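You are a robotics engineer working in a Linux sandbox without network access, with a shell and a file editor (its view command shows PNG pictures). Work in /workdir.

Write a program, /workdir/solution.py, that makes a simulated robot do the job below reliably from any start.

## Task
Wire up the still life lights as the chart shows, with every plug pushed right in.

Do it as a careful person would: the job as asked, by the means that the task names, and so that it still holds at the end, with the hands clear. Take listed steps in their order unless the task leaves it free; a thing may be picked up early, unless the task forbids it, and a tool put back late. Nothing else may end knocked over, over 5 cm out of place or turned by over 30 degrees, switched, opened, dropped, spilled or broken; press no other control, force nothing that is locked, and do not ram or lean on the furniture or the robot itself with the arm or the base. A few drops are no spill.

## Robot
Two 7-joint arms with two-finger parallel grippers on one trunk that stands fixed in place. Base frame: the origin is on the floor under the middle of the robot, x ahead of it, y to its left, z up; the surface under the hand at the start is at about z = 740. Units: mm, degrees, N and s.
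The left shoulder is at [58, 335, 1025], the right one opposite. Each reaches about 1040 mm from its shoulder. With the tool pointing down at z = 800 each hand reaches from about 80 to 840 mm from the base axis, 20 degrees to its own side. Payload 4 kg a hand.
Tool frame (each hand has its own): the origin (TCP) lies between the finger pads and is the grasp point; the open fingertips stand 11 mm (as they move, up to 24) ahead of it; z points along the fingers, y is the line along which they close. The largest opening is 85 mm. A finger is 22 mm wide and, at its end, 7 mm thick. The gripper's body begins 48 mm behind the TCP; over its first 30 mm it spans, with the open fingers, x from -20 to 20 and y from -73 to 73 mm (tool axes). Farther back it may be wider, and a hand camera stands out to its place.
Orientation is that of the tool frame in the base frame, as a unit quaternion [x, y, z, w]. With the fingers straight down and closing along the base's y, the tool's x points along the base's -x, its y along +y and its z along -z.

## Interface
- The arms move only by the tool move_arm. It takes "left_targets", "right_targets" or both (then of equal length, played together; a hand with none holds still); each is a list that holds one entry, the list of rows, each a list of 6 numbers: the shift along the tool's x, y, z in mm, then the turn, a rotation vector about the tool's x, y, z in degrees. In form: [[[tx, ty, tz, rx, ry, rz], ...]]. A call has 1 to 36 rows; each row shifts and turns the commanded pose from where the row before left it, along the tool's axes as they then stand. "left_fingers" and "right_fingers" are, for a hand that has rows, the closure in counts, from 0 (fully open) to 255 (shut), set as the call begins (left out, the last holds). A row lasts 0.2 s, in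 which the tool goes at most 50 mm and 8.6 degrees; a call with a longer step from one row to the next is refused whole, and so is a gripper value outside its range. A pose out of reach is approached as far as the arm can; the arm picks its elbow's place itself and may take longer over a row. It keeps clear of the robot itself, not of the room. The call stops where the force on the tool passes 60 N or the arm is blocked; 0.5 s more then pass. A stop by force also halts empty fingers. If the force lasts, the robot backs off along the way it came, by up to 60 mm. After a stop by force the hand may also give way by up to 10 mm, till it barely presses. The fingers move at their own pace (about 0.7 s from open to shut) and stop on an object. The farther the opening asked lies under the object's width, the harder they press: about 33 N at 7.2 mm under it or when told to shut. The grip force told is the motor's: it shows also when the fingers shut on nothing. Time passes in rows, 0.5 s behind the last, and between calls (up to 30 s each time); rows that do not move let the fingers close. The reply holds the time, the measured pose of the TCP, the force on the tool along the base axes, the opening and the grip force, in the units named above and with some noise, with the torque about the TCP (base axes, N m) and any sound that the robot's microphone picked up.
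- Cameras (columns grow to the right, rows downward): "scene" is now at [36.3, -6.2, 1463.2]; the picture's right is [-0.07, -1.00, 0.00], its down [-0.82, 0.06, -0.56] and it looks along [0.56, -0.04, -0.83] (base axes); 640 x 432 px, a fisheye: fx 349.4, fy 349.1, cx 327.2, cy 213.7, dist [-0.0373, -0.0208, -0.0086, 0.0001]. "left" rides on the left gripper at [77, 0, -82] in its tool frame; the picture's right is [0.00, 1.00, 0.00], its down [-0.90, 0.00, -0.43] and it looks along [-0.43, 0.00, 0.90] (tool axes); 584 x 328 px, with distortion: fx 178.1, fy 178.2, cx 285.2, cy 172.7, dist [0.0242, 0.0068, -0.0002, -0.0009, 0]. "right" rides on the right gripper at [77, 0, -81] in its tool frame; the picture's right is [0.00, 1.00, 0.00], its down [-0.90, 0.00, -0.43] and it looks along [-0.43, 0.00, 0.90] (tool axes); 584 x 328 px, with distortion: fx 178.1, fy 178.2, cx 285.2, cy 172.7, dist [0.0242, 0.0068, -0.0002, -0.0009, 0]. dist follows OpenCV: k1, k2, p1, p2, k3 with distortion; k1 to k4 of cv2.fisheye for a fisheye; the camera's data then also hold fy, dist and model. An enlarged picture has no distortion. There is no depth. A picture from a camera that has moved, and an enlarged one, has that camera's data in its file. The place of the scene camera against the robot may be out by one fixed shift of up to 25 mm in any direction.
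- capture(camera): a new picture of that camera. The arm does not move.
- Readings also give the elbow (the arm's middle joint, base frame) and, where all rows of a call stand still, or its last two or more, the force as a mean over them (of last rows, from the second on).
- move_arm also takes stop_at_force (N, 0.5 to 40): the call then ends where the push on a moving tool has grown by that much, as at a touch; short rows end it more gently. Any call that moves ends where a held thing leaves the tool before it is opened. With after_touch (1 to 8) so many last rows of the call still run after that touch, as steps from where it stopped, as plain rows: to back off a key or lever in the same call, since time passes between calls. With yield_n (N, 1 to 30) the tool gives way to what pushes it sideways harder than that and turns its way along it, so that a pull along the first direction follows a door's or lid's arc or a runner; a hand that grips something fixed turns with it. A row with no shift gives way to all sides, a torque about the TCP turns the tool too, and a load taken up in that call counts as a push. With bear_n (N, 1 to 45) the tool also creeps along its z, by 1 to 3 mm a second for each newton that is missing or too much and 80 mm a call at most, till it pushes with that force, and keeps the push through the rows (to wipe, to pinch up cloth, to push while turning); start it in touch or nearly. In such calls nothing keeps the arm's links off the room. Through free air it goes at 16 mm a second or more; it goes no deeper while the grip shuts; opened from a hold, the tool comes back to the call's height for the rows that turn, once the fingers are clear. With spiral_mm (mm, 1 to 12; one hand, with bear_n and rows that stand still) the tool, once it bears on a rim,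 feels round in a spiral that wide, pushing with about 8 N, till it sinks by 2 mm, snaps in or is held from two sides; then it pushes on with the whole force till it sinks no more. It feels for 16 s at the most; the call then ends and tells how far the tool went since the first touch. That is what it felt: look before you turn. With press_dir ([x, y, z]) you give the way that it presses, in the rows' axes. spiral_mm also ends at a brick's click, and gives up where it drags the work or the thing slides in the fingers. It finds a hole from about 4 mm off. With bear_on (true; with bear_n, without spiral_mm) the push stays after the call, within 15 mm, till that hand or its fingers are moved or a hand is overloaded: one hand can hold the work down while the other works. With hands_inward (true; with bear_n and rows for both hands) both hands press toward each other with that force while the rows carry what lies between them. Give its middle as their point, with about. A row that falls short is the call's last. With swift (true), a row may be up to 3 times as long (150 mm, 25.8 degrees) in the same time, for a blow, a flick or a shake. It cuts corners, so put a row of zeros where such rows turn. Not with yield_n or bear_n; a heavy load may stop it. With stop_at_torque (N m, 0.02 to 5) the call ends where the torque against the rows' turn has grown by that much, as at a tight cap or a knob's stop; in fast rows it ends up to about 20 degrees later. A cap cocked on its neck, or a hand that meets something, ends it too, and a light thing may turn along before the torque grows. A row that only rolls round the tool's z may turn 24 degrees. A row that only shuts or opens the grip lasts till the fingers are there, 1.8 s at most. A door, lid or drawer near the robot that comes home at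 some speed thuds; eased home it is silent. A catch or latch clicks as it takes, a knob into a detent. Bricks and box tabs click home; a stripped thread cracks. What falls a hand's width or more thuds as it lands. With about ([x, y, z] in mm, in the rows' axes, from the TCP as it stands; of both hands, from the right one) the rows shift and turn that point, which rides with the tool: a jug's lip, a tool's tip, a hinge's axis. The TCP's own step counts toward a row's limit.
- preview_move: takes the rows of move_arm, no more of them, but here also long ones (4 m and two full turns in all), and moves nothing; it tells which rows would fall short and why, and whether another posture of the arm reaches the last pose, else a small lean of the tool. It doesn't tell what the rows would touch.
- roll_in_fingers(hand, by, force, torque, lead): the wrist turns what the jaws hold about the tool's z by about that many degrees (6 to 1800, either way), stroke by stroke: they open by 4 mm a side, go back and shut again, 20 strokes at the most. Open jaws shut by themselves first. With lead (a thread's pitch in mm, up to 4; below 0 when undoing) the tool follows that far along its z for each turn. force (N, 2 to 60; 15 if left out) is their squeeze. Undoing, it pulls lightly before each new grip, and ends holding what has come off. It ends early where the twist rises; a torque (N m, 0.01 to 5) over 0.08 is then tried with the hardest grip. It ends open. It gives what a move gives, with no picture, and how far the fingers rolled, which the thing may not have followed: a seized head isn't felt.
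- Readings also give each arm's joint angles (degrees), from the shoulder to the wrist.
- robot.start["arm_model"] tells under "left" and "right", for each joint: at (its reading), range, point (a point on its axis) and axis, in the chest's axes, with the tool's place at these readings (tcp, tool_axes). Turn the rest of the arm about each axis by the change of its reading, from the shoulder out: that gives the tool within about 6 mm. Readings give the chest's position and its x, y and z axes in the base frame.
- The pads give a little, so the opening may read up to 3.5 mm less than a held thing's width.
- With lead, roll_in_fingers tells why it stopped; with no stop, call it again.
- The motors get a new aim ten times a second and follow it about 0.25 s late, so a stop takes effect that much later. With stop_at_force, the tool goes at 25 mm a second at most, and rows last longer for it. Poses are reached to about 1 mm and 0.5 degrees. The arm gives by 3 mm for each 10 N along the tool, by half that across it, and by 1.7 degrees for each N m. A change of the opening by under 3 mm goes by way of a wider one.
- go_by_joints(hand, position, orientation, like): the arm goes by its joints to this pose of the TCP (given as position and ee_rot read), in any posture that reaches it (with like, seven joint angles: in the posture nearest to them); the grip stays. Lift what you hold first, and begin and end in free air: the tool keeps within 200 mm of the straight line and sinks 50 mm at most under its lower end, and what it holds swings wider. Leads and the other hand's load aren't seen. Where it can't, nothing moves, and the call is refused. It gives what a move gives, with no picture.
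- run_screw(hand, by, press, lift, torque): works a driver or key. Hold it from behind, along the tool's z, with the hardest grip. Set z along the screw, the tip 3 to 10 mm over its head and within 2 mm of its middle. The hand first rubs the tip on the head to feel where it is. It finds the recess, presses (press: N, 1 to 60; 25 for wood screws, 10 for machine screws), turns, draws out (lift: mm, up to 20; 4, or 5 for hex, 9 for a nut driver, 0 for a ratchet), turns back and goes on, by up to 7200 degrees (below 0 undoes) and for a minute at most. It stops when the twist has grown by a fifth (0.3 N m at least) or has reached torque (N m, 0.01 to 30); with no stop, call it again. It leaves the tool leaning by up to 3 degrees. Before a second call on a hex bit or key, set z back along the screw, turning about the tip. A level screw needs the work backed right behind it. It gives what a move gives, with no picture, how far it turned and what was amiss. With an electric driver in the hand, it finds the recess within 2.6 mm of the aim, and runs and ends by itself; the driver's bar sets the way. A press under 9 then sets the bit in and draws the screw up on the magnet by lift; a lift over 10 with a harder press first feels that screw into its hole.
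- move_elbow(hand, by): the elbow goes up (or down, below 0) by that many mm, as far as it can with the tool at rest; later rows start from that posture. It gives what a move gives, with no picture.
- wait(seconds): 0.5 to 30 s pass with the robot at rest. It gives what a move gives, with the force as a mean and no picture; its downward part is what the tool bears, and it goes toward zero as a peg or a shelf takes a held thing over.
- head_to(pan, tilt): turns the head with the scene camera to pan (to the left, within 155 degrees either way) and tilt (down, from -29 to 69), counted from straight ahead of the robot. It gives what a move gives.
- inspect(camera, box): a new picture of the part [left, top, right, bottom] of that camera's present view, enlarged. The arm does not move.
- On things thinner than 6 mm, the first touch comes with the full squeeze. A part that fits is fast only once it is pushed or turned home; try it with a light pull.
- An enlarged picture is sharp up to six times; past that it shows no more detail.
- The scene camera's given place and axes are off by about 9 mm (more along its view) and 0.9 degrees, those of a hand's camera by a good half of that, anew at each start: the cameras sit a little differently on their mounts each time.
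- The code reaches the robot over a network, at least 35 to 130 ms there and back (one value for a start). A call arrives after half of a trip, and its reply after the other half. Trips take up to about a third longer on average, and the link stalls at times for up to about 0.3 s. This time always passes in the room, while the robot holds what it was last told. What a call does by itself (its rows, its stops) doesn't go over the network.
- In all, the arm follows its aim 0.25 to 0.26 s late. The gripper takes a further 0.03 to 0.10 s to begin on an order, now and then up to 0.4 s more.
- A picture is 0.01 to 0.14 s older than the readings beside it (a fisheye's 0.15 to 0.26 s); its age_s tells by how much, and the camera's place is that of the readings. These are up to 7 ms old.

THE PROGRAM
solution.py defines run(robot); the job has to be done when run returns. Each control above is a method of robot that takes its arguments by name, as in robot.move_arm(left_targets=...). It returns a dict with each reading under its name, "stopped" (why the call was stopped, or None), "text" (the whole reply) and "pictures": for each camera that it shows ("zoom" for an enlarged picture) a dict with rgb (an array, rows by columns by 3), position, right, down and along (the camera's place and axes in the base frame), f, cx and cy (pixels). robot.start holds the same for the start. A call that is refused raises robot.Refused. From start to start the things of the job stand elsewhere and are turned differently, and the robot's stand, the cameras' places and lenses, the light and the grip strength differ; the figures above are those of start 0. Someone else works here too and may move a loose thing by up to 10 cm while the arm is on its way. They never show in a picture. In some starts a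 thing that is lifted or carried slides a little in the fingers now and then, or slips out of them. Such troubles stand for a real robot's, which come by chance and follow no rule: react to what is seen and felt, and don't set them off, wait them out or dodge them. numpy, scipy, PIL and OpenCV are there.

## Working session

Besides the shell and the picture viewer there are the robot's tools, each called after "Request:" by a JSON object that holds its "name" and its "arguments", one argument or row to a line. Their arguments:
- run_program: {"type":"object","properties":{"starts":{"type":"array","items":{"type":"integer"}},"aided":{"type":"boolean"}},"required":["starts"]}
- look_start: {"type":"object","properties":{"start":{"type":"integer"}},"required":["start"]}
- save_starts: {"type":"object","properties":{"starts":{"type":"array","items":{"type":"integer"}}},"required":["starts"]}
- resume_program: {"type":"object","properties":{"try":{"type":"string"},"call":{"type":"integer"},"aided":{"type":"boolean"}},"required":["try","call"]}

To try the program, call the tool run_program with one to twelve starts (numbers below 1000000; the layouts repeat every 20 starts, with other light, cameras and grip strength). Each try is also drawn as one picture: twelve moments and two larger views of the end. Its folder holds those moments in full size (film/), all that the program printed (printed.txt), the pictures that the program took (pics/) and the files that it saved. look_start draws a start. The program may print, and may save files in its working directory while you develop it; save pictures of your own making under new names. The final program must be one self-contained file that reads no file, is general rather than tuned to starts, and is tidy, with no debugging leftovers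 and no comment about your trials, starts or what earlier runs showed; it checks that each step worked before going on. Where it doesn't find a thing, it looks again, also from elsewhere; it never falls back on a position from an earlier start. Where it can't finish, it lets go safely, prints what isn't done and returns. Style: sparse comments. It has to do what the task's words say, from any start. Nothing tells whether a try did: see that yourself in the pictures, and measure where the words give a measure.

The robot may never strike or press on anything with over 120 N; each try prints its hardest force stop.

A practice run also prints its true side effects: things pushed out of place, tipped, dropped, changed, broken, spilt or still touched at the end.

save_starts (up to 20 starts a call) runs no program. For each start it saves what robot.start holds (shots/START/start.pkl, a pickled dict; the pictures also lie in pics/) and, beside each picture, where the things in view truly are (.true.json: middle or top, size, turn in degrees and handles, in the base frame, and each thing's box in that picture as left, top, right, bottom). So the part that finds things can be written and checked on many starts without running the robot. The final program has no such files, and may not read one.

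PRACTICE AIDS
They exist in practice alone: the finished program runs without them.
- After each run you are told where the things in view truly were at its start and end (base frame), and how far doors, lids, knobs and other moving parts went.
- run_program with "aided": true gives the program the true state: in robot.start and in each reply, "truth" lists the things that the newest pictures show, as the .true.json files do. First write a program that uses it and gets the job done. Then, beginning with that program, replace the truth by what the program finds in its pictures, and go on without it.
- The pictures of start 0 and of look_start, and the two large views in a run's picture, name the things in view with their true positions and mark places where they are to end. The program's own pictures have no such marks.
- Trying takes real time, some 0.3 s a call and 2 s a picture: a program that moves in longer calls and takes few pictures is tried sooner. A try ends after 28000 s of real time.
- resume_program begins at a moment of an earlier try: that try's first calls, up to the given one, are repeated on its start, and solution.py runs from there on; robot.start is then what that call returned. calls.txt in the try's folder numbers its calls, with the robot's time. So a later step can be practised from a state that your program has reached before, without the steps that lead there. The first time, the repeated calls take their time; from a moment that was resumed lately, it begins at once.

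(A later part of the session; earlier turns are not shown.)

```bash
cd /workdir && ls && wc -l parts/*.py && cat parts/a_vision.py
```

```text
ba0.py
chk.py
ed.py
ev.sh
final_026.py
good_012.py
good_013.py
lay.py
lg.sh
lib0.py
lint.py
mk.py
mont.py
old
ortho0.py
parts
pics
pv.py
rng.sh
rp.py
runs
sheet.py
shots
sm.py
solution.py
start0
stats0.py
stats1.py
sv.py
t10.py
t11.py
t12.py
t13.py
t14.py
t15.py
t16.py
t17.py
t18.py
t19.py
t20.py
t21.py
t22.py
t23.py
t24.py
t3.py
t4.py
t5.py
t6.py
t7.py
t8.py
t9.py
t_vis.py
t_vis2.py
tmp
  402 parts/a_vision.py
  283 parts/b_hand.py
  722 parts/c_job.py
   12 parts/x_back.py
    8 parts/x_chart.py
   43 parts/x_fault.py
   15 parts/x_high.py
   19 parts/x_land.py
   42 parts/x_lift.py
    9 parts/x_mid.py
   25 parts/x_push.py
   37 parts/z_dev.py
 1617 total
"""Wires up the still life lights, one plug at a time, guided by the scene and hand cameras."""
from collections import Counter, defaultdict
from dataclasses import dataclass, field, replace
from itertools import product

import cv2
import numpy as np
from scipy import ndimage
from scipy.optimize import least_squares
from scipy.spatial.transform import Rotation

TABLE_Z = 740.0
SOCKET_Z = TABLE_Z + 40
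PLUG_RADIUS, PLUG_HALF, PIN = 6.5, 13.0, 10.0
PLUG_Z = TABLE_Z + PLUG_RADIUS
FOOT_INSET = 3.5
UP = np.array([0.0, 0.0, 1.0])
CONTRAST = {"black": (-1, 0, 0), "white": (0, 0, 1), "yellow": (0, 1, -0.6), "green": (-0.8, 1, 0)}
COLOURS = tuple(CONTRAST)


def ahead(yaw, pitch=0.0):
    a, b = np.radians([yaw, pitch])
    return np.array([np.cos(a) * np.cos(b), np.sin(a) * np.cos(b), np.sin(b)])


def wrap(angle):
    return (angle + 180) % 360 - 180


def at_height(point, z):
    return np.array([point[0], point[1], z], float)


def gap(a, b):
    return float(np.hypot(a[0] - b[0], a[1] - b[1]))


def ramp(x, zero, one):
    return np.clip((x - zero) / (one - zero), 0, 1)


@dataclass(eq=False)
class Device:
    """A box with sockets; face is the middle of its front at socket height, yaw points into it."""
    name: str
    colour: str
    width: float
    depth: float
    height: float
    sockets: dict
    face: np.ndarray = None
    yaw: float = 0.0

    def socket(self, name):
        return self.face + self.sockets[name] * ahead(self.yaw + 90)

    def pin(self, name, place, yaw):
        """Sets the device so that this socket is at that place."""
        self.face, self.yaw = place - self.sockets[name] * ahead(yaw + 90), yaw


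@dataclass(eq=False)
class Plug:
    """centre is the middle of the plug's body; yaw and pitch give the way its pin points."""
    colour: str
    centre: np.ndarray
    yaw: float
    pitch: float = 0.0
    score: float = 0.0

    @property
    def axis(self):
        return ahead(self.yaw, self.pitch)


# ---------------------------------------------------------------- pictures

def table_tone(rgb):
    """Log colour of the table: the commonest warm tone in the picture."""
    tones = np.log(rgb.reshape(-1, 3)[::7] + 6.0)
    chroma = tones[:, [0, 2]] - tones[:, [1]]
    keep = (chroma[:, 0] > 0.08) & (chroma[:, 1] < -0.08) & (tones[:, 1] > 3.7)
    for reach in (0.15, 0.07, 0.04):
        if not keep.any():
            return np.median(tones, 0)
        keep &= np.linalg.norm(chroma - np.median(chroma[keep], 0), axis=1) < reach
    return np.median(tones[keep] if keep.any() else tones, 0)


def shade(rgb, tone, colour):
    """How surely each pixel has that colour (0 to 1), judged against the table's tone."""
    rel = np.log(rgb + 6.0) - tone.astype(np.float32)
    red, blue, light = rel[..., 0] - rel[..., 1], rel[..., 2] - rel[..., 1], rel.mean(-1)
    cool = blue - red
    neutral = ramp(cool, 0.08, 0.24) * ramp(cool, 0.85, 0.7) * ramp(red, -0.45, -0.35)
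    masks = {
        "table": lambda: ramp(np.hypot(red, blue), 0.17, 0.08),
        "green": lambda: ramp(red, -0.2, -0.55) * ramp(blue, 0.15, 0.0),
        "yellow": lambda: ramp(blue, -0.25, -0.6) * ramp(red, 0.16, 0.06) * ramp(red, -0.45, -0.3),
        "white": lambda: neutral * ramp(light, -0.05, 0.25),
        "black": lambda: neutral * ramp(light, -0.15, -0.4),
        "grey": lambda: neutral * ramp(light, 0.35, 0.15),
        "red": lambda: ramp(red, 0.2, 0.5),
        "blue": lambda: ramp(cool, 0.55, 0.9) * ramp(blue, 0.2, 0.35),
        "cream": lambda: ramp(cool, 0.06, 0.16) * ramp(cool, 0.38, 0.3) * ramp(light, -0.3, 0.0),
    }
    return masks[colour]() * (rgb.max(-1) > 0)


class View:
    """A picture and its camera; fix is the mount's error (shift in mm, turn in degrees)."""

    def __init__(self, picture, fix=np.zeros(6), tone=None):
        self.picture = picture
        axes = Rotation.from_matrix(np.array([picture[k] for k in ("right", "down", "along")]).T)
        self.origin = np.asarray(picture["position"]) + axes.apply(np.array(fix[:3]))
        self.axes = (axes * Rotation.from_rotvec(fix[3:], degrees=True)).as_matrix()
        self.f, self.middle = picture["f"], np.array([picture["cx"], picture["cy"]])
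        self.tone = tone
        self.rgb = picture["rgb"].astype(np.float32) + 0.5
        self.masked = self.rgb.copy()

    def blank(self, points):
        """Marks the convex hull of these points as unseen."""
        hull = cv2.convexHull(np.clip(self.pixel(points), -9000, 9000).astype(np.int32))
        cv2.fillConvexPoly(self.masked, hull, (np.nan,) * 3)

    def pixel(self, points):
        v = (np.asarray(points) - self.origin) @ self.axes
        xy = v[..., :2] / np.maximum(v[..., 2:], 1e-3)
        if self.picture.get("model") == "fisheye":
            r = np.linalg.norm(xy, axis=-1, keepdims=True) + 1e-9
            t = np.arctan(r)
            xy = xy / r * t * np.polyval([*self.picture["dist"][::-1], 1], t * t)
        return self.middle + self.f * xy

    def hit(self, pixel, z):
        ray = self.axes @ np.append((pixel - self.middle) / self.f, 1)
        return self.origin + ray * (z - self.origin[2]) / ray[2]

    def colours_at(self, pixels, masked=False):
        u, v = np.moveaxis(np.clip(pixels, -50, 5000).astype(np.float32), -1, 0)
        image = self.masked if masked else self.rgb
        return np.nan_to_num(cv2.remap(image, u, v, cv2.INTER_LINEAR, borderValue=(np.nan,) * 3))

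    def sample(self, points, masked=True):
        return self.colours_at(self.pixel(points), masked)

    def px_per_mm(self, point):
        return self.f / ((point - self.origin) @ self.axes[:, 2])


class Plan:
    """Views redrawn as seen from straight above at height z; rows run along x, columns along y."""

    def __init__(self, views, low, high, z, step):
        self.low, self.step, self.tone = at_height(low, z), step, views[0].tone
        xs, ys = (np.arange(low[i], high[i], step) for i in (0, 1))
        self.points = np.stack(np.broadcast_arrays(xs[:, None], ys[None], z), -1)
        self.rgb = views[0].sample(self.points)
        for view in views[1:]:
            self.rgb = np.where(self.rgb.max(-1, keepdims=True) > 0, self.rgb, view.sample(self.points))
        self.masks = {}

    def mask(self, colour):
        if colour not in self.masks:
            mask = shade(self.rgb, self.tone, colour).astype(np.float32)
            if colour == "black":  # fills the highlight along a plug
                mask = ndimage.grey_closing(mask, size=2 * int(2.3 / self.step) + 1)
            self.masks[colour] = mask
        return self.masks[colour]

    def room(self, colour, allowed):
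        """The distance to the nearest lead of another colour."""
        others = np.max([self.mask(c) for c in COLOURS if c != colour], 0) > 0.6
        own = ndimage.binary_dilation(self.mask(colour) > 0.6, iterations=int(3 / self.step))
        return ndimage.distance_transform_edt(~(others & ~own & allowed)) * self.step

    def value(self, image, points):
        index = (np.asarray(points)[..., :2] - self.low[:2]) / self.step
        return ndimage.map_coordinates(image, np.moveaxis(index, -1, 0), order=1)

    def match(self, image, patches, yaws, allowed):
        """Best (score, point, yaw) of a pattern of weighted patches (back, front, right, left, weight)."""
        if not allowed.any():
            return -1.0, None, 0.0
        n = int(max(np.hypot(max(map(abs, p[:2])), max(map(abs, p[2:4]))) for p in patches) / self.step) + 1
        rows, columns = np.nonzero(allowed)
        crop = np.s_[max(rows.min() - n, 0):rows.max() + n + 1, max(columns.min() - n, 0):columns.max() + n + 1]
        x, y = np.mgrid[-n:n + 1, -n:n + 1] * self.step
        best = -1.0, None, 0.0
        for yaw in yaws:
            c, s = ahead(yaw)[:2]
            u, w = x * c + y * s, y * c - x * s
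            kernel = np.zeros(u.shape, np.float32)
            for back, front, right, left, weight in patches:
                depth = np.minimum(np.minimum(u - back, front - u), np.minimum(w - right, left - w))
                inside = np.clip(depth / self.step + 0.5, 0, 1)
                kernel += weight * inside / inside.sum()
            score = cv2.filter2D(image[crop], -1, kernel, borderType=cv2.BORDER_CONSTANT)
            score[~allowed[crop]] = -1
            peak = np.unravel_index(score.argmax(), score.shape)
            if score[peak] > best[0]:
                best = float(score[peak]), self.points[crop][peak], float(yaw)
        return best

    def within(self, point, reach):
        return np.linalg.norm(self.points[..., :2] - point[:2], axis=-1) <= reach


def mirrored(back, front, inner, outer, weight):
    return [(back, front, inner, outer, weight / 2), (back, front, -outer, -inner, weight / 2)]


def match_device(plan, device, yaws, allowed, rim):
    """Finds the foot of a device's front in a plan of the table top; rim is the width of the edge bands."""
    half = device.width / 2
    patches = [(0, rim, -half, half, 0.2), (-rim, 0, -half, half, -0.2),
               (rim, 25, -half + 12, half - 12, 0.15),
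               *mirrored(1, 6, half - 9, half - 1, 0.15), *mirrored(1, 6, half + 2, half + 10, -0.3)]
    return plan.match(plan.mask(device.colour) - plan.mask("table"), patches, yaws, allowed)


def find_ring(view, near, yaw, sideways, upward, least=0.7):
    """Pixel of the socket's ring on an upright face, or None."""
    step = 0.2
    up, side = (np.arange(-r - 5.6, r + 5.7, step) for r in (upward, sideways))
    points = near + up[:, None, None] * UP + side[None, :, None] * ahead(yaw + 90)
    grey = np.sqrt(view.sample(points, masked=False).mean(-1)).astype(np.float32)
    r = np.hypot(*np.mgrid[-27:28, -27:28]) * step
    blur = np.hypot(0.15, 0.75 / view.px_per_mm(near)) / step
    disc, ring = (ndimage.gaussian_filter(m.astype(np.float32), blur) for m in (r < 3.2, (r >= 3.2) & (r < 3.75)))
    score = np.max([cv2.matchTemplate(grey, k * ring - disc, cv2.TM_CCOEFF_NORMED) for k in (-0.5, 1, 3, 10)], 0)
    i, j = np.unravel_index(score.argmax(), score.shape)
    return view.pixel(points[i + 27, j + 27]) if score[i, j] > least else None


def find_plugs(plan, colour, allowed, slack):
    """Plugs of a colour in a plan, best first; slack allows for the outline's growth in a slanted view."""
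    mask = plan.mask(colour)
    patches = [*mirrored(-12, 12, 3.5, 6, 1.0), *mirrored(-12, 12, 7.5 + slack, 10.5 + slack, -0.7),
               *mirrored(14 + slack, 18 + slack, 3.5, 7, -0.3), (25, 33, -4, 4, -0.25),
               (-30, -14, -2, 2, 0.3), *mirrored(-22 - slack, -15 - slack, 5, 8, -0.2)]
    thick = ndimage.gaussian_filter(mask, 3 / plan.step) > 0.65
    labels, count = ndimage.label(thick & allowed)
    plugs = []
    for label in range(1, count + 1):
        blob = labels == label
        if not 20 < blob.sum() * plan.step ** 2 < 2500:
            continue
        blob = ndimage.binary_dilation(blob, iterations=int(3 / plan.step))
        for _ in range(2):
            score, point, yaw = plan.match(mask, patches, range(-180, 180, 10), blob)
            if score < 0.7:
                break
            score, point, yaw = plan.match(mask, patches, yaw + np.arange(-6, 7, 2), plan.within(point, 3))
            if all(gap(point, p.centre) > 12 for p in plugs):
                plugs.append(Plug(colour, point, wrap(yaw), score=score))
            offset = plan.points - point
            blob &= (np.abs(offset @ ahead(yaw)) > 24) | (np.abs(offset @ ahead(yaw + 90)) > 11)
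    return sorted(plugs, key=lambda p: -p.score)


def find_stretch(plan, colour, allowed):
    """(point, yaw) of a straight piece of cable with room for the fingers on both sides, or None."""
    patches = [(-10, 10, -1.2, 1.2, 1.0), *mirrored(-14, 14, 6, 19, -3.0)]
    score, point, yaw = plan.match(plan.mask(colour), patches, range(-90, 90, 10), allowed)
    return (point, yaw) if score > 0.5 else None


def body_outline(view, pose):
    """Corners and outward normals of the outline of a plug's body at pose (x, y, z, yaw, pitch)."""
    axis, side = ahead(pose[3], pose[4]), ahead(pose[3] + 90)
    turn = np.linspace(0, 2 * np.pi, 24, endpoint=False)[:, None]
    rim = PLUG_RADIUS * (np.cos(turn) * side + np.sin(turn) * np.cross(axis, side))
    pixels = view.pixel(pose[:3] + np.vstack([rim + PLUG_HALF * axis, rim - PLUG_HALF * axis]))
    corners = pixels[cv2.convexHull(pixels.astype(np.float32), returnPoints=False)[:, 0]]
    edges = np.roll(corners, -1, 0) - corners
    normals = edges[:, ::-1] * [1, -1] / np.linalg.norm(edges, axis=1, keepdims=True)
    return corners, normals


def outline_edges(view, colour, pose, reach):
    """Pixels where the plug's colour ends, sought across the expected outline."""
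    corners, normals = body_outline(view, pose)
    lengths = np.linalg.norm(np.roll(corners, -1, 0) - corners, axis=1)
    ends = np.cumsum(lengths)
    along = np.linspace(0, ends[-1], 90, endpoint=False)
    k = np.searchsorted(ends, along, side="right")
    starts = corners[k] + normals[k, ::-1] * [-1, 1] * (along - ends[k] + lengths[k])[:, None]
    scale = view.px_per_mm(pose[:3])
    offsets = np.arange(-reach - 1, reach + 1.01, 0.1) * scale
    rgb = view.colours_at(starts[:, None] + offsets[None, :, None] * normals[k][:, None])
    own = shade(rgb, view.tone, colour)
    tint = rgb / np.exp(view.tone) @ CONTRAST[colour]
    fall = -ndimage.gaussian_filter1d(tint, 3, axis=1, order=1)[:, 10:-10]
    fall *= (own[:, :-20] - own[:, 20:]) > 0.4
    side = ahead(pose[3] + 90)
    slant = side @ (view.origin - pose[:3]) / (view.origin[2] - pose[2])
    if colour == "black" and abs(slant) > 0.08:  # the near flank merges with its shadow
        near = view.pixel(pose[:3] + np.sign(slant) * side) - view.pixel(pose[:3])
        fall[normals[k] @ near > 0.5 * np.linalg.norm(near)] = 0
    best = fall.argmax(1)
    return (starts + offsets[best + 10, None] * normals[k])[fall.max(1) > 0]


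def fit_plug(views, plug, give):
    """Fits the body's outline in all views; give is how freely height and pitch may change. Returns plug, misfit."""
    start = np.array([*plug.centre, plug.yaw, plug.pitch, 0])
    pose, freedom = start.copy(), np.array([20, 20, give, 40, 3 * give, 1])
    for reach in (3.5, 2.5, 1.5):
        edges = [outline_edges(view, plug.colour, pose, reach) for view in views]
        if min(map(len, edges)) < 20:
            return plug, np.inf

        def misfit(p):
            out = [(p - start) / freedom]
            for view, points in zip(views, edges):
                corners, normals = body_outline(view, p)
                out.append((points @ normals.T - (corners * normals).sum(1)).max(1) / view.px_per_mm(p[:3]) - p[5])
            return np.concatenate(out)

        fit = least_squares(misfit, pose, loss="soft_l1", f_scale=0.25, x_scale=[1, 1, 1, 4, 4, 1], max_nfev=25)
        pose = fit.x
    return Plug(plug.colour, pose[:3], wrap(pose[3]), pose[4], plug.score), float(np.median(np.abs(fit.fun[6:])))


def sight_front(view, device, reach):
    """The device as its outline shows it in a hand view, near its last place; or None."""
    span = device.width / 2 + reach + 15
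    plan = Plan([view], device.face[:2] - [reach + 60, span], device.face[:2] + [reach + 60, span], TABLE_Z, 1.0)
    foot = device.face + FOOT_INSET * ahead(device.yaw)
    score, point, yaw = match_device(plan, device, device.yaw + np.arange(-18, 19, 3), plan.within(foot, reach), 4)
    if score < 0.45:
        return None
    _, point, yaw = match_device(plan, device, yaw + np.arange(-2.5, 2.6, 0.5), plan.within(point, min(reach, 4)), 2)
    return replace(device, face=at_height(point, SOCKET_Z) - FOOT_INSET * ahead(yaw), yaw=yaw)


def find_rings(view, device, names, sideways, upward):
    rings = {name: find_ring(view, device.socket(name), device.yaw, sideways, upward) for name in names}
    return {name: pixel for name, pixel in rings.items() if pixel is not None}


def fit_mount(sightings, device):
    """The hand camera's mounting error and the device's place that explain all ring sightings best."""
    def misfit(x):
        out = [x[:6] / [30, 30, 30, 4, 4, 4]]
        for picture, rings in sightings:
            view = View(picture, x[:6])
            for name, pixel in rings.items():
                socket = at_height(x[6:8], SOCKET_Z) + device.sockets[name] * ahead(x[8] + 90)
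                out.append(view.pixel(socket) - pixel)
        return np.concatenate(out)

    fit = least_squares(misfit, [0] * 6 + [*device.face[:2], device.yaw], loss="soft_l1", f_scale=0.5)
    return fit.x[:6], at_height(fit.x[6:8], SOCKET_Z), fit.x[8], float(np.percentile(np.abs(fit.fun[6:]), 85))


# ---------------------------------------------------------------- the chart

# where each socket is drawn, as a share of the way from the red lamp's box to the blue one's
CHART_PLACES = {"RED": 0, "OUT": 0.225, "IN": 0.44, "1": 0.556, "2": 0.672, "3": 0.788, "BLUE": 1, "CREAM": 1.195}
INKS = {"black": (0.25, 0.25, 0.27), "white": (0.8, 0.8, 0.8), "yellow": (0.9, 0.75, 0.25), "green": (0.3, 0.58, 0.36)}


def box_middles(mask):
    labels, _ = ndimage.label(ndimage.binary_closing(mask, iterations=4))
    boxes = [box for box in ndimage.find_objects(labels) if all(20 < s.stop - s.start < 80 for s in box)]
    return [np.array([(s.start + s.stop) / 2 for s in box]) for box in boxes]


def wire_colours(rgb, red, blue):
    """The colour of the wire under each socket of the chart."""
    right = blue - red
    down = np.array([right[1], -right[0]])
    shares = np.arange(-0.05, 1.25, 0.002)
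    points = red + shares[:, None, None] * right + np.linspace(0.16, 0.18, 5)[:, None] * down
    line = np.stack([ndimage.map_coordinates(rgb[..., c], points.T, order=1).mean(0) for c in range(3)], -1)
    line = ndimage.uniform_filter1d(line, 8, axis=0) / (np.percentile(line, 70, axis=0) + 1)
    colours = {}
    for socket, share in CHART_PLACES.items():
        window = line[np.abs(shares - share) < 0.04]
        ink = window[window.min(1).argmin()]
        colours[socket] = min(INKS, key=lambda colour: np.linalg.norm(ink - INKS[colour]))
    return colours


def read_chart(view, middle):
    """The two sockets that each lead joins on an upright chart near that point, or None."""
    down, right = np.mgrid[-130:150, -400:400]
    rgb = view.sample(middle - np.stack([0 * down, right, down], -1))
    r, g, b = np.moveaxis((rgb + 4) / (np.percentile(rgb, 85, axis=(0, 1)) + 4), -1, 0)
    for red in box_middles(r > 1.8 * g):
        for blue in box_middles(b > 1.5 * r):
            if blue[1] - red[1] > 150:
                colours = wire_colours(rgb, red, blue)
                wiring = {c: [socket for socket in colours if colours[socket] == c] for c in COLOURS}
                if all(len(sockets) == 2 for sockets in wiring.values()):
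                    return wiring
    return None
```

```bash
cd /workdir && cat parts/b_hand.py
```

```text
# ---------------------------------------------------------------- arms

TILT = 10.0
CARRY_Z = TABLE_Z + 135
HANG_Z = TABLE_Z + 550
FINGER_REACH = 24.0
GRIP_DEPTH = 20.5
GRIP_BEHIND = 4.0
AJAR, WIDE, SHUT = 180, 150, 255
SWING_ROWS = 7  # one swing of a hanging lead
STILL = [0.0] * 6


class Trouble(Exception):
    """A step did not go as meant; the job looks again and goes on."""


def heard(reply, sound):
    return any(line.startswith("heard") and sound in line for line in reply["text"].splitlines())


class Link:
    """The robot with its latest readings, and whether a plug was heard to pop out."""

    def __init__(self, robot):
        self.robot, self.readings, self.popped = robot, dict(robot.start), False

    def call(self, control, **arguments):
        try:
            reply = getattr(self.robot, control)(**arguments)
        except self.robot.Refused as refusal:
            raise Trouble(f"{control} was refused: {refusal}")
        self.readings.update(reply)
        self.popped |= heard(reply, "pop")
        return reply

    def picture(self, camera, box=None):
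        if box is None:
            return self.call("capture", camera=camera)["pictures"][camera]
        return self.call("inspect", camera=camera, box=[int(round(c)) for c in box])["pictures"]["zoom"]


@dataclass(eq=False)
class Pose:
    """A tool pose: fingers down, leaning forward by tilt, with the camera on the side away from yaw."""
    point: np.ndarray
    yaw: float = 0.0
    tilt: float = TILT

    @property
    def axes(self):
        return Rotation.from_euler("yz", [180 - self.tilt, self.yaw], degrees=True).as_matrix()

    def shifted(self, by):
        return replace(self, point=self.point + by)

    def at(self, z):
        return replace(self, point=at_height(self.point, z))

    def place(self, local):
        return self.point + np.asarray(local) @ self.axes.T


def pose_with(local, point, yaw, tilt=TILT):
    """The pose that brings a point of the tool frame to a point in the room."""
    pose = Pose(np.zeros(3), yaw, tilt)
    return pose.shifted(point - pose.place(local))


def gripper_shell():
    slices = [(24, -11, 11, 22), (12, -11, 11, 25), (0, -11, 11, 29), (-15, -20, 20, 40), (-30, -20, 20, 58),
              (-48, -22, 22, 64), (-62, -30, 30, 64), (-78, -42, 42, 64), (-70, 40, 100, 46), (-110, -45, 100, 46)]
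    return np.array([(x, y, z) for z, low, high, half in slices
                     for x in np.linspace(low, high, 5) for y in np.linspace(-half, half, 11)])


SHELL = gripper_shell()
RESTS = {"left": Pose(np.array([145.0, 498, 960]), 100, 0), "right": Pose(np.array([60.0, -560, 1000]), -125, 0)}


class Hand:
    def __init__(self, link, name):
        self.link, self.name = link, name
        self.side = 1 if name == "left" else -1
        self.shoulder = np.array([58.0, 335 * self.side, 1025])
        self.rest, self.ready = RESTS[name], Pose(np.array([340.0, 390 * self.side, 1010]), 45 * self.side, 0)
        self.fix, self.tone, self.calibrated = np.zeros(6), None, False
        self.lens = link.picture(name)
        view = View(self.lens)
        self.mount = self.axes.T @ (view.origin - self.point), self.axes.T @ view.axes

    def read(self, what):
        return np.array(self.link.readings[f"{self.name}_{what}"], float)

    @property
    def point(self):
        return self.read("position")

    @property
    def axes(self):
        return Rotation.from_quat(self.read("ee_rot")).as_matrix()

    @property
    def opening(self):
        return float(self.read("gripper_width"))

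    @property
    def pose(self):
        axes = self.axes
        yaw = np.degrees(np.arctan2(-axes[0, 1], axes[1, 1]))
        return Pose(self.point, yaw, np.degrees(np.arctan2(axes[:, 2] @ ahead(yaw), -axes[2, 2])))

    @property
    def resting(self):
        return np.linalg.norm(self.point - self.rest.point) < 30

    def distance(self, point):
        return gap(point, self.shoulder)

    def bearing(self, point):
        return np.degrees(np.arctan2(point[1] - self.shoulder[1], point[0] - self.shoulder[0]))

    def twist(self, pose):
        """How far the wrist is turned from its stop; below zero the elbow has to swing out."""
        return (self.side * (pose.yaw - self.bearing(pose.point)) + 60) % 360 - 60

    def allows(self, pose):
        return -35 <= self.twist(pose) <= 285

    def rows(self, poses, step, turn=6.5, blend=1):
        """Rows through the poses in straight lines; blend spreads each change of speed over that many rows."""
        marks = [np.array([*p.point, self.bearing(p.point) + self.side * self.twist(p), p.tilt])
                 for p in (self.pose, *poses)]
        path = [marks[0]] * (blend - 1)
        for a, b in zip(marks, marks[1:]):
            count = int(max(np.linalg.norm(b[:3] - a[:3]) / step, np.linalg.norm(b[3:] - a[3:]) / turn)) + 1
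            path += list(np.linspace(a, b, count + 1)[1:])
        path += [marks[-1]] * (blend - 1)
        point, axes, rows = self.point, self.axes, []
        for mark in np.lib.stride_tricks.sliding_window_view(np.array(path), blend, axis=0).mean(-1):
            pose = Pose(mark[:3], *mark[3:])
            roll = Rotation.from_matrix(axes.T @ pose.axes).as_rotvec(degrees=True)
            rows.append([float(v) for v in (*axes.T @ (pose.point - point), *roll)])
            point, axes = pose.point, pose.axes
        return rows

    def route(self, poses):
        return [self.ready, *poses] if self.resting else list(poses)

    def reaches(self, *poses):
        if not all(map(self.allows, poses)):
            return False
        try:
            reply = self.link.call("preview_move", **{f"{self.name}_targets": [self.rows(self.route(poses), 400, 90)]})
        except Trouble:
            return False
        return "short" not in reply["text"]

    def send(self, rows, fingers=None, **options):
        if fingers is not None:
            options[f"{self.name}_fingers"] = fingers
        return self.link.call("move_arm", **{f"{self.name}_targets": [rows]}, **options)

    def attempt(self, *poses, step=44, blend=1, pause=2, **options):
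        """Moves through the poses and returns the last reply, stopped or not."""
        rows = self.rows(self.route(poses), step, blend=blend) + [STILL] * pause
        for i in range(0, len(rows), 36):
            reply = self.send(rows[i:i + 36], **options)
            if reply["stopped"] or "out of reach" in reply["text"]:
                break
        return reply

    def move(self, *poses, **options):
        reply = self.attempt(*poses, **options)
        if reply["stopped"]:
            raise Trouble(reply["stopped"].split(";")[0])
        if np.linalg.norm(self.point - poses[-1].point) > 25:
            raise Trouble(f"the {self.name} hand fell short of its goal")

    def settle(self, pose, tolerance):
        for _ in range(4):
            if np.linalg.norm(self.point - pose.point) < tolerance:
                return
            self.move(pose, pause=3)

    def bear(self, direction, force):
        """Pushes on in short strokes until the tool meets that force."""
        for _ in range(4):
            reply = self.send(self.rows([self.pose.shifted(3 * direction)], 2) + [STILL] * 2, stop_at_force=15)
            note(f"  bear {self.read('ft_force')} at {self.point}")
            if reply["stopped"] or -self.read("ft_force") @ direction > force:
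                return

    def grip(self, counts):
        self.send([STILL], fingers=counts)

    def release(self):
        self.grip(AJAR)
        self.attempt(self.pose.at(max(CARRY_Z, self.point[2])), pause=0)

    def close_on(self, pose):
        """Comes down to a pose, feeling for anything in the way, and shuts the fingers."""
        self.move(pose.at(self.point[2]), pose.shifted(45 * UP), pause=0)
        self.move(pose.shifted(14 * UP), stop_at_force=6)
        self.settle(pose.shifted(14 * UP), 1.0)
        self.attempt(pose, step=3, stop_at_force=4)
        if self.point[2] > pose.point[2] + 0.7 and self.read("ft_force")[2] < 2:
            self.attempt(pose, step=1, stop_at_force=4)
        self.grip(SHUT)
        note(f"  grasp off {self.point - pose.point} force {self.read('ft_force')} width {self.opening}")

    def fold(self):
        """Goes to rest by the joints, with the elbow up and the wrist unwound."""
        like = [-self.side * self.bearing(self.rest.point), -5, 0, 128, 0, 57, 180 - self.twist(self.rest)]
        try:
            self.link.call("go_by_joints", hand=self.name, like=[float(a) for a in like],
                           position=self.rest.point.tolist(),
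                           orientation=Rotation.from_matrix(self.rest.axes).as_quat().tolist())
        except Trouble:
            self.attempt(self.ready, self.rest)

    def park(self):
        if not self.resting:
            clear = self.pose.at(max(CARRY_Z + 40, self.point[2])).shifted(-35 * ahead(self.bearing(self.point)))
            self.attempt(clear, self.ready, pause=0)
            self.fold()

    def look(self, point, span):
        """An enlarged view that is about span mm wide at that point."""
        shift, turn = self.mount
        v = (point - self.point - self.axes @ shift) @ self.axes @ turn
        size = np.array(self.lens["rgb"].shape[1::-1])
        half = size / 2 * np.clip(span * self.lens["f"] / v[2] / size[0], 1 / 6, 1)
        middle = np.clip([self.lens["cx"], self.lens["cy"]] + self.lens["f"] * v[:2] / v[2], half, size - half)
        picture = self.link.picture(self.name, (*middle - half, *middle + half))
        if self.tone is None:
            self.tone = table_tone(picture["rgb"])
        view = View(picture, self.fix, self.tone)
        inner = self.opening / 2 - 2
        for side in (1, -1):
            view.blank(self.pose.place([(x, side * (inner + y), z) for x in (-13, 13)
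                                        for y, z in ((0, 26), (18, 26), (0, -35), (45, -35))]))
        return view


@dataclass(eq=False)
class Hold:
    """A plug or cable in a hand: its middle in the tool frame, and the tool's tilt and turn against it."""
    hand: Hand
    colour: str = ""
    centre: np.ndarray = field(default_factory=lambda: np.array([-GRIP_BEHIND, 0, GRIP_DEPTH]))
    tilt: float = TILT
    turn: float = 0.0
    exact: bool = True
    least_opening: float = 10.0

    def pose(self, centre, yaw):
        return pose_with(self.centre, centre, yaw + self.turn, self.tilt)

    def before(self, device, socket, distance):
        """The pose with the pin's tip that far in front of a socket."""
        return self.pose(device.socket(socket) - (distance + PIN + PLUG_HALF) * ahead(device.yaw), device.yaw)

    def lookout(self, device, socket):
        aside = 22 * (np.sign(device.sockets[socket]) or self.hand.side)
        return self.before(device, socket, 18).shifted(aside * ahead(device.yaw + 90)).at(CARRY_Z + 10)

    def plugging(self, device, socket):
        return [self.lookout(device, socket), self.before(device, socket, 14), self.before(device, socket, -PIN - 12)]

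    def hanging(self, over, z=HANG_Z, back=0, tilt=70):
        """The pose in which the lead hangs over a point, or is drawn back from it toward the shoulder."""
        yaw = self.hand.bearing(over)
        centre = at_height(over, z) + (36 - back) * ahead(yaw)
        tilt = min(tilt, np.interp(self.hand.distance(centre), (730, 880), (55, 70)))  # keeps the wrist bent
        return pose_with(self.centre, centre, yaw + 8 * self.hand.side, tilt)

    def laying(self, landing):
        """The poses that set the hanging plug down at a point and lay it flat, so that it cannot skid on its pin."""
        stages = (495, -25, 70), (455, 10, 70), (310, 120, 42), (250, 140, 30), (165, 142, 16)
        return [self.hanging(landing, TABLE_Z + height, back, tilt) for height, back, tilt in stages]
```

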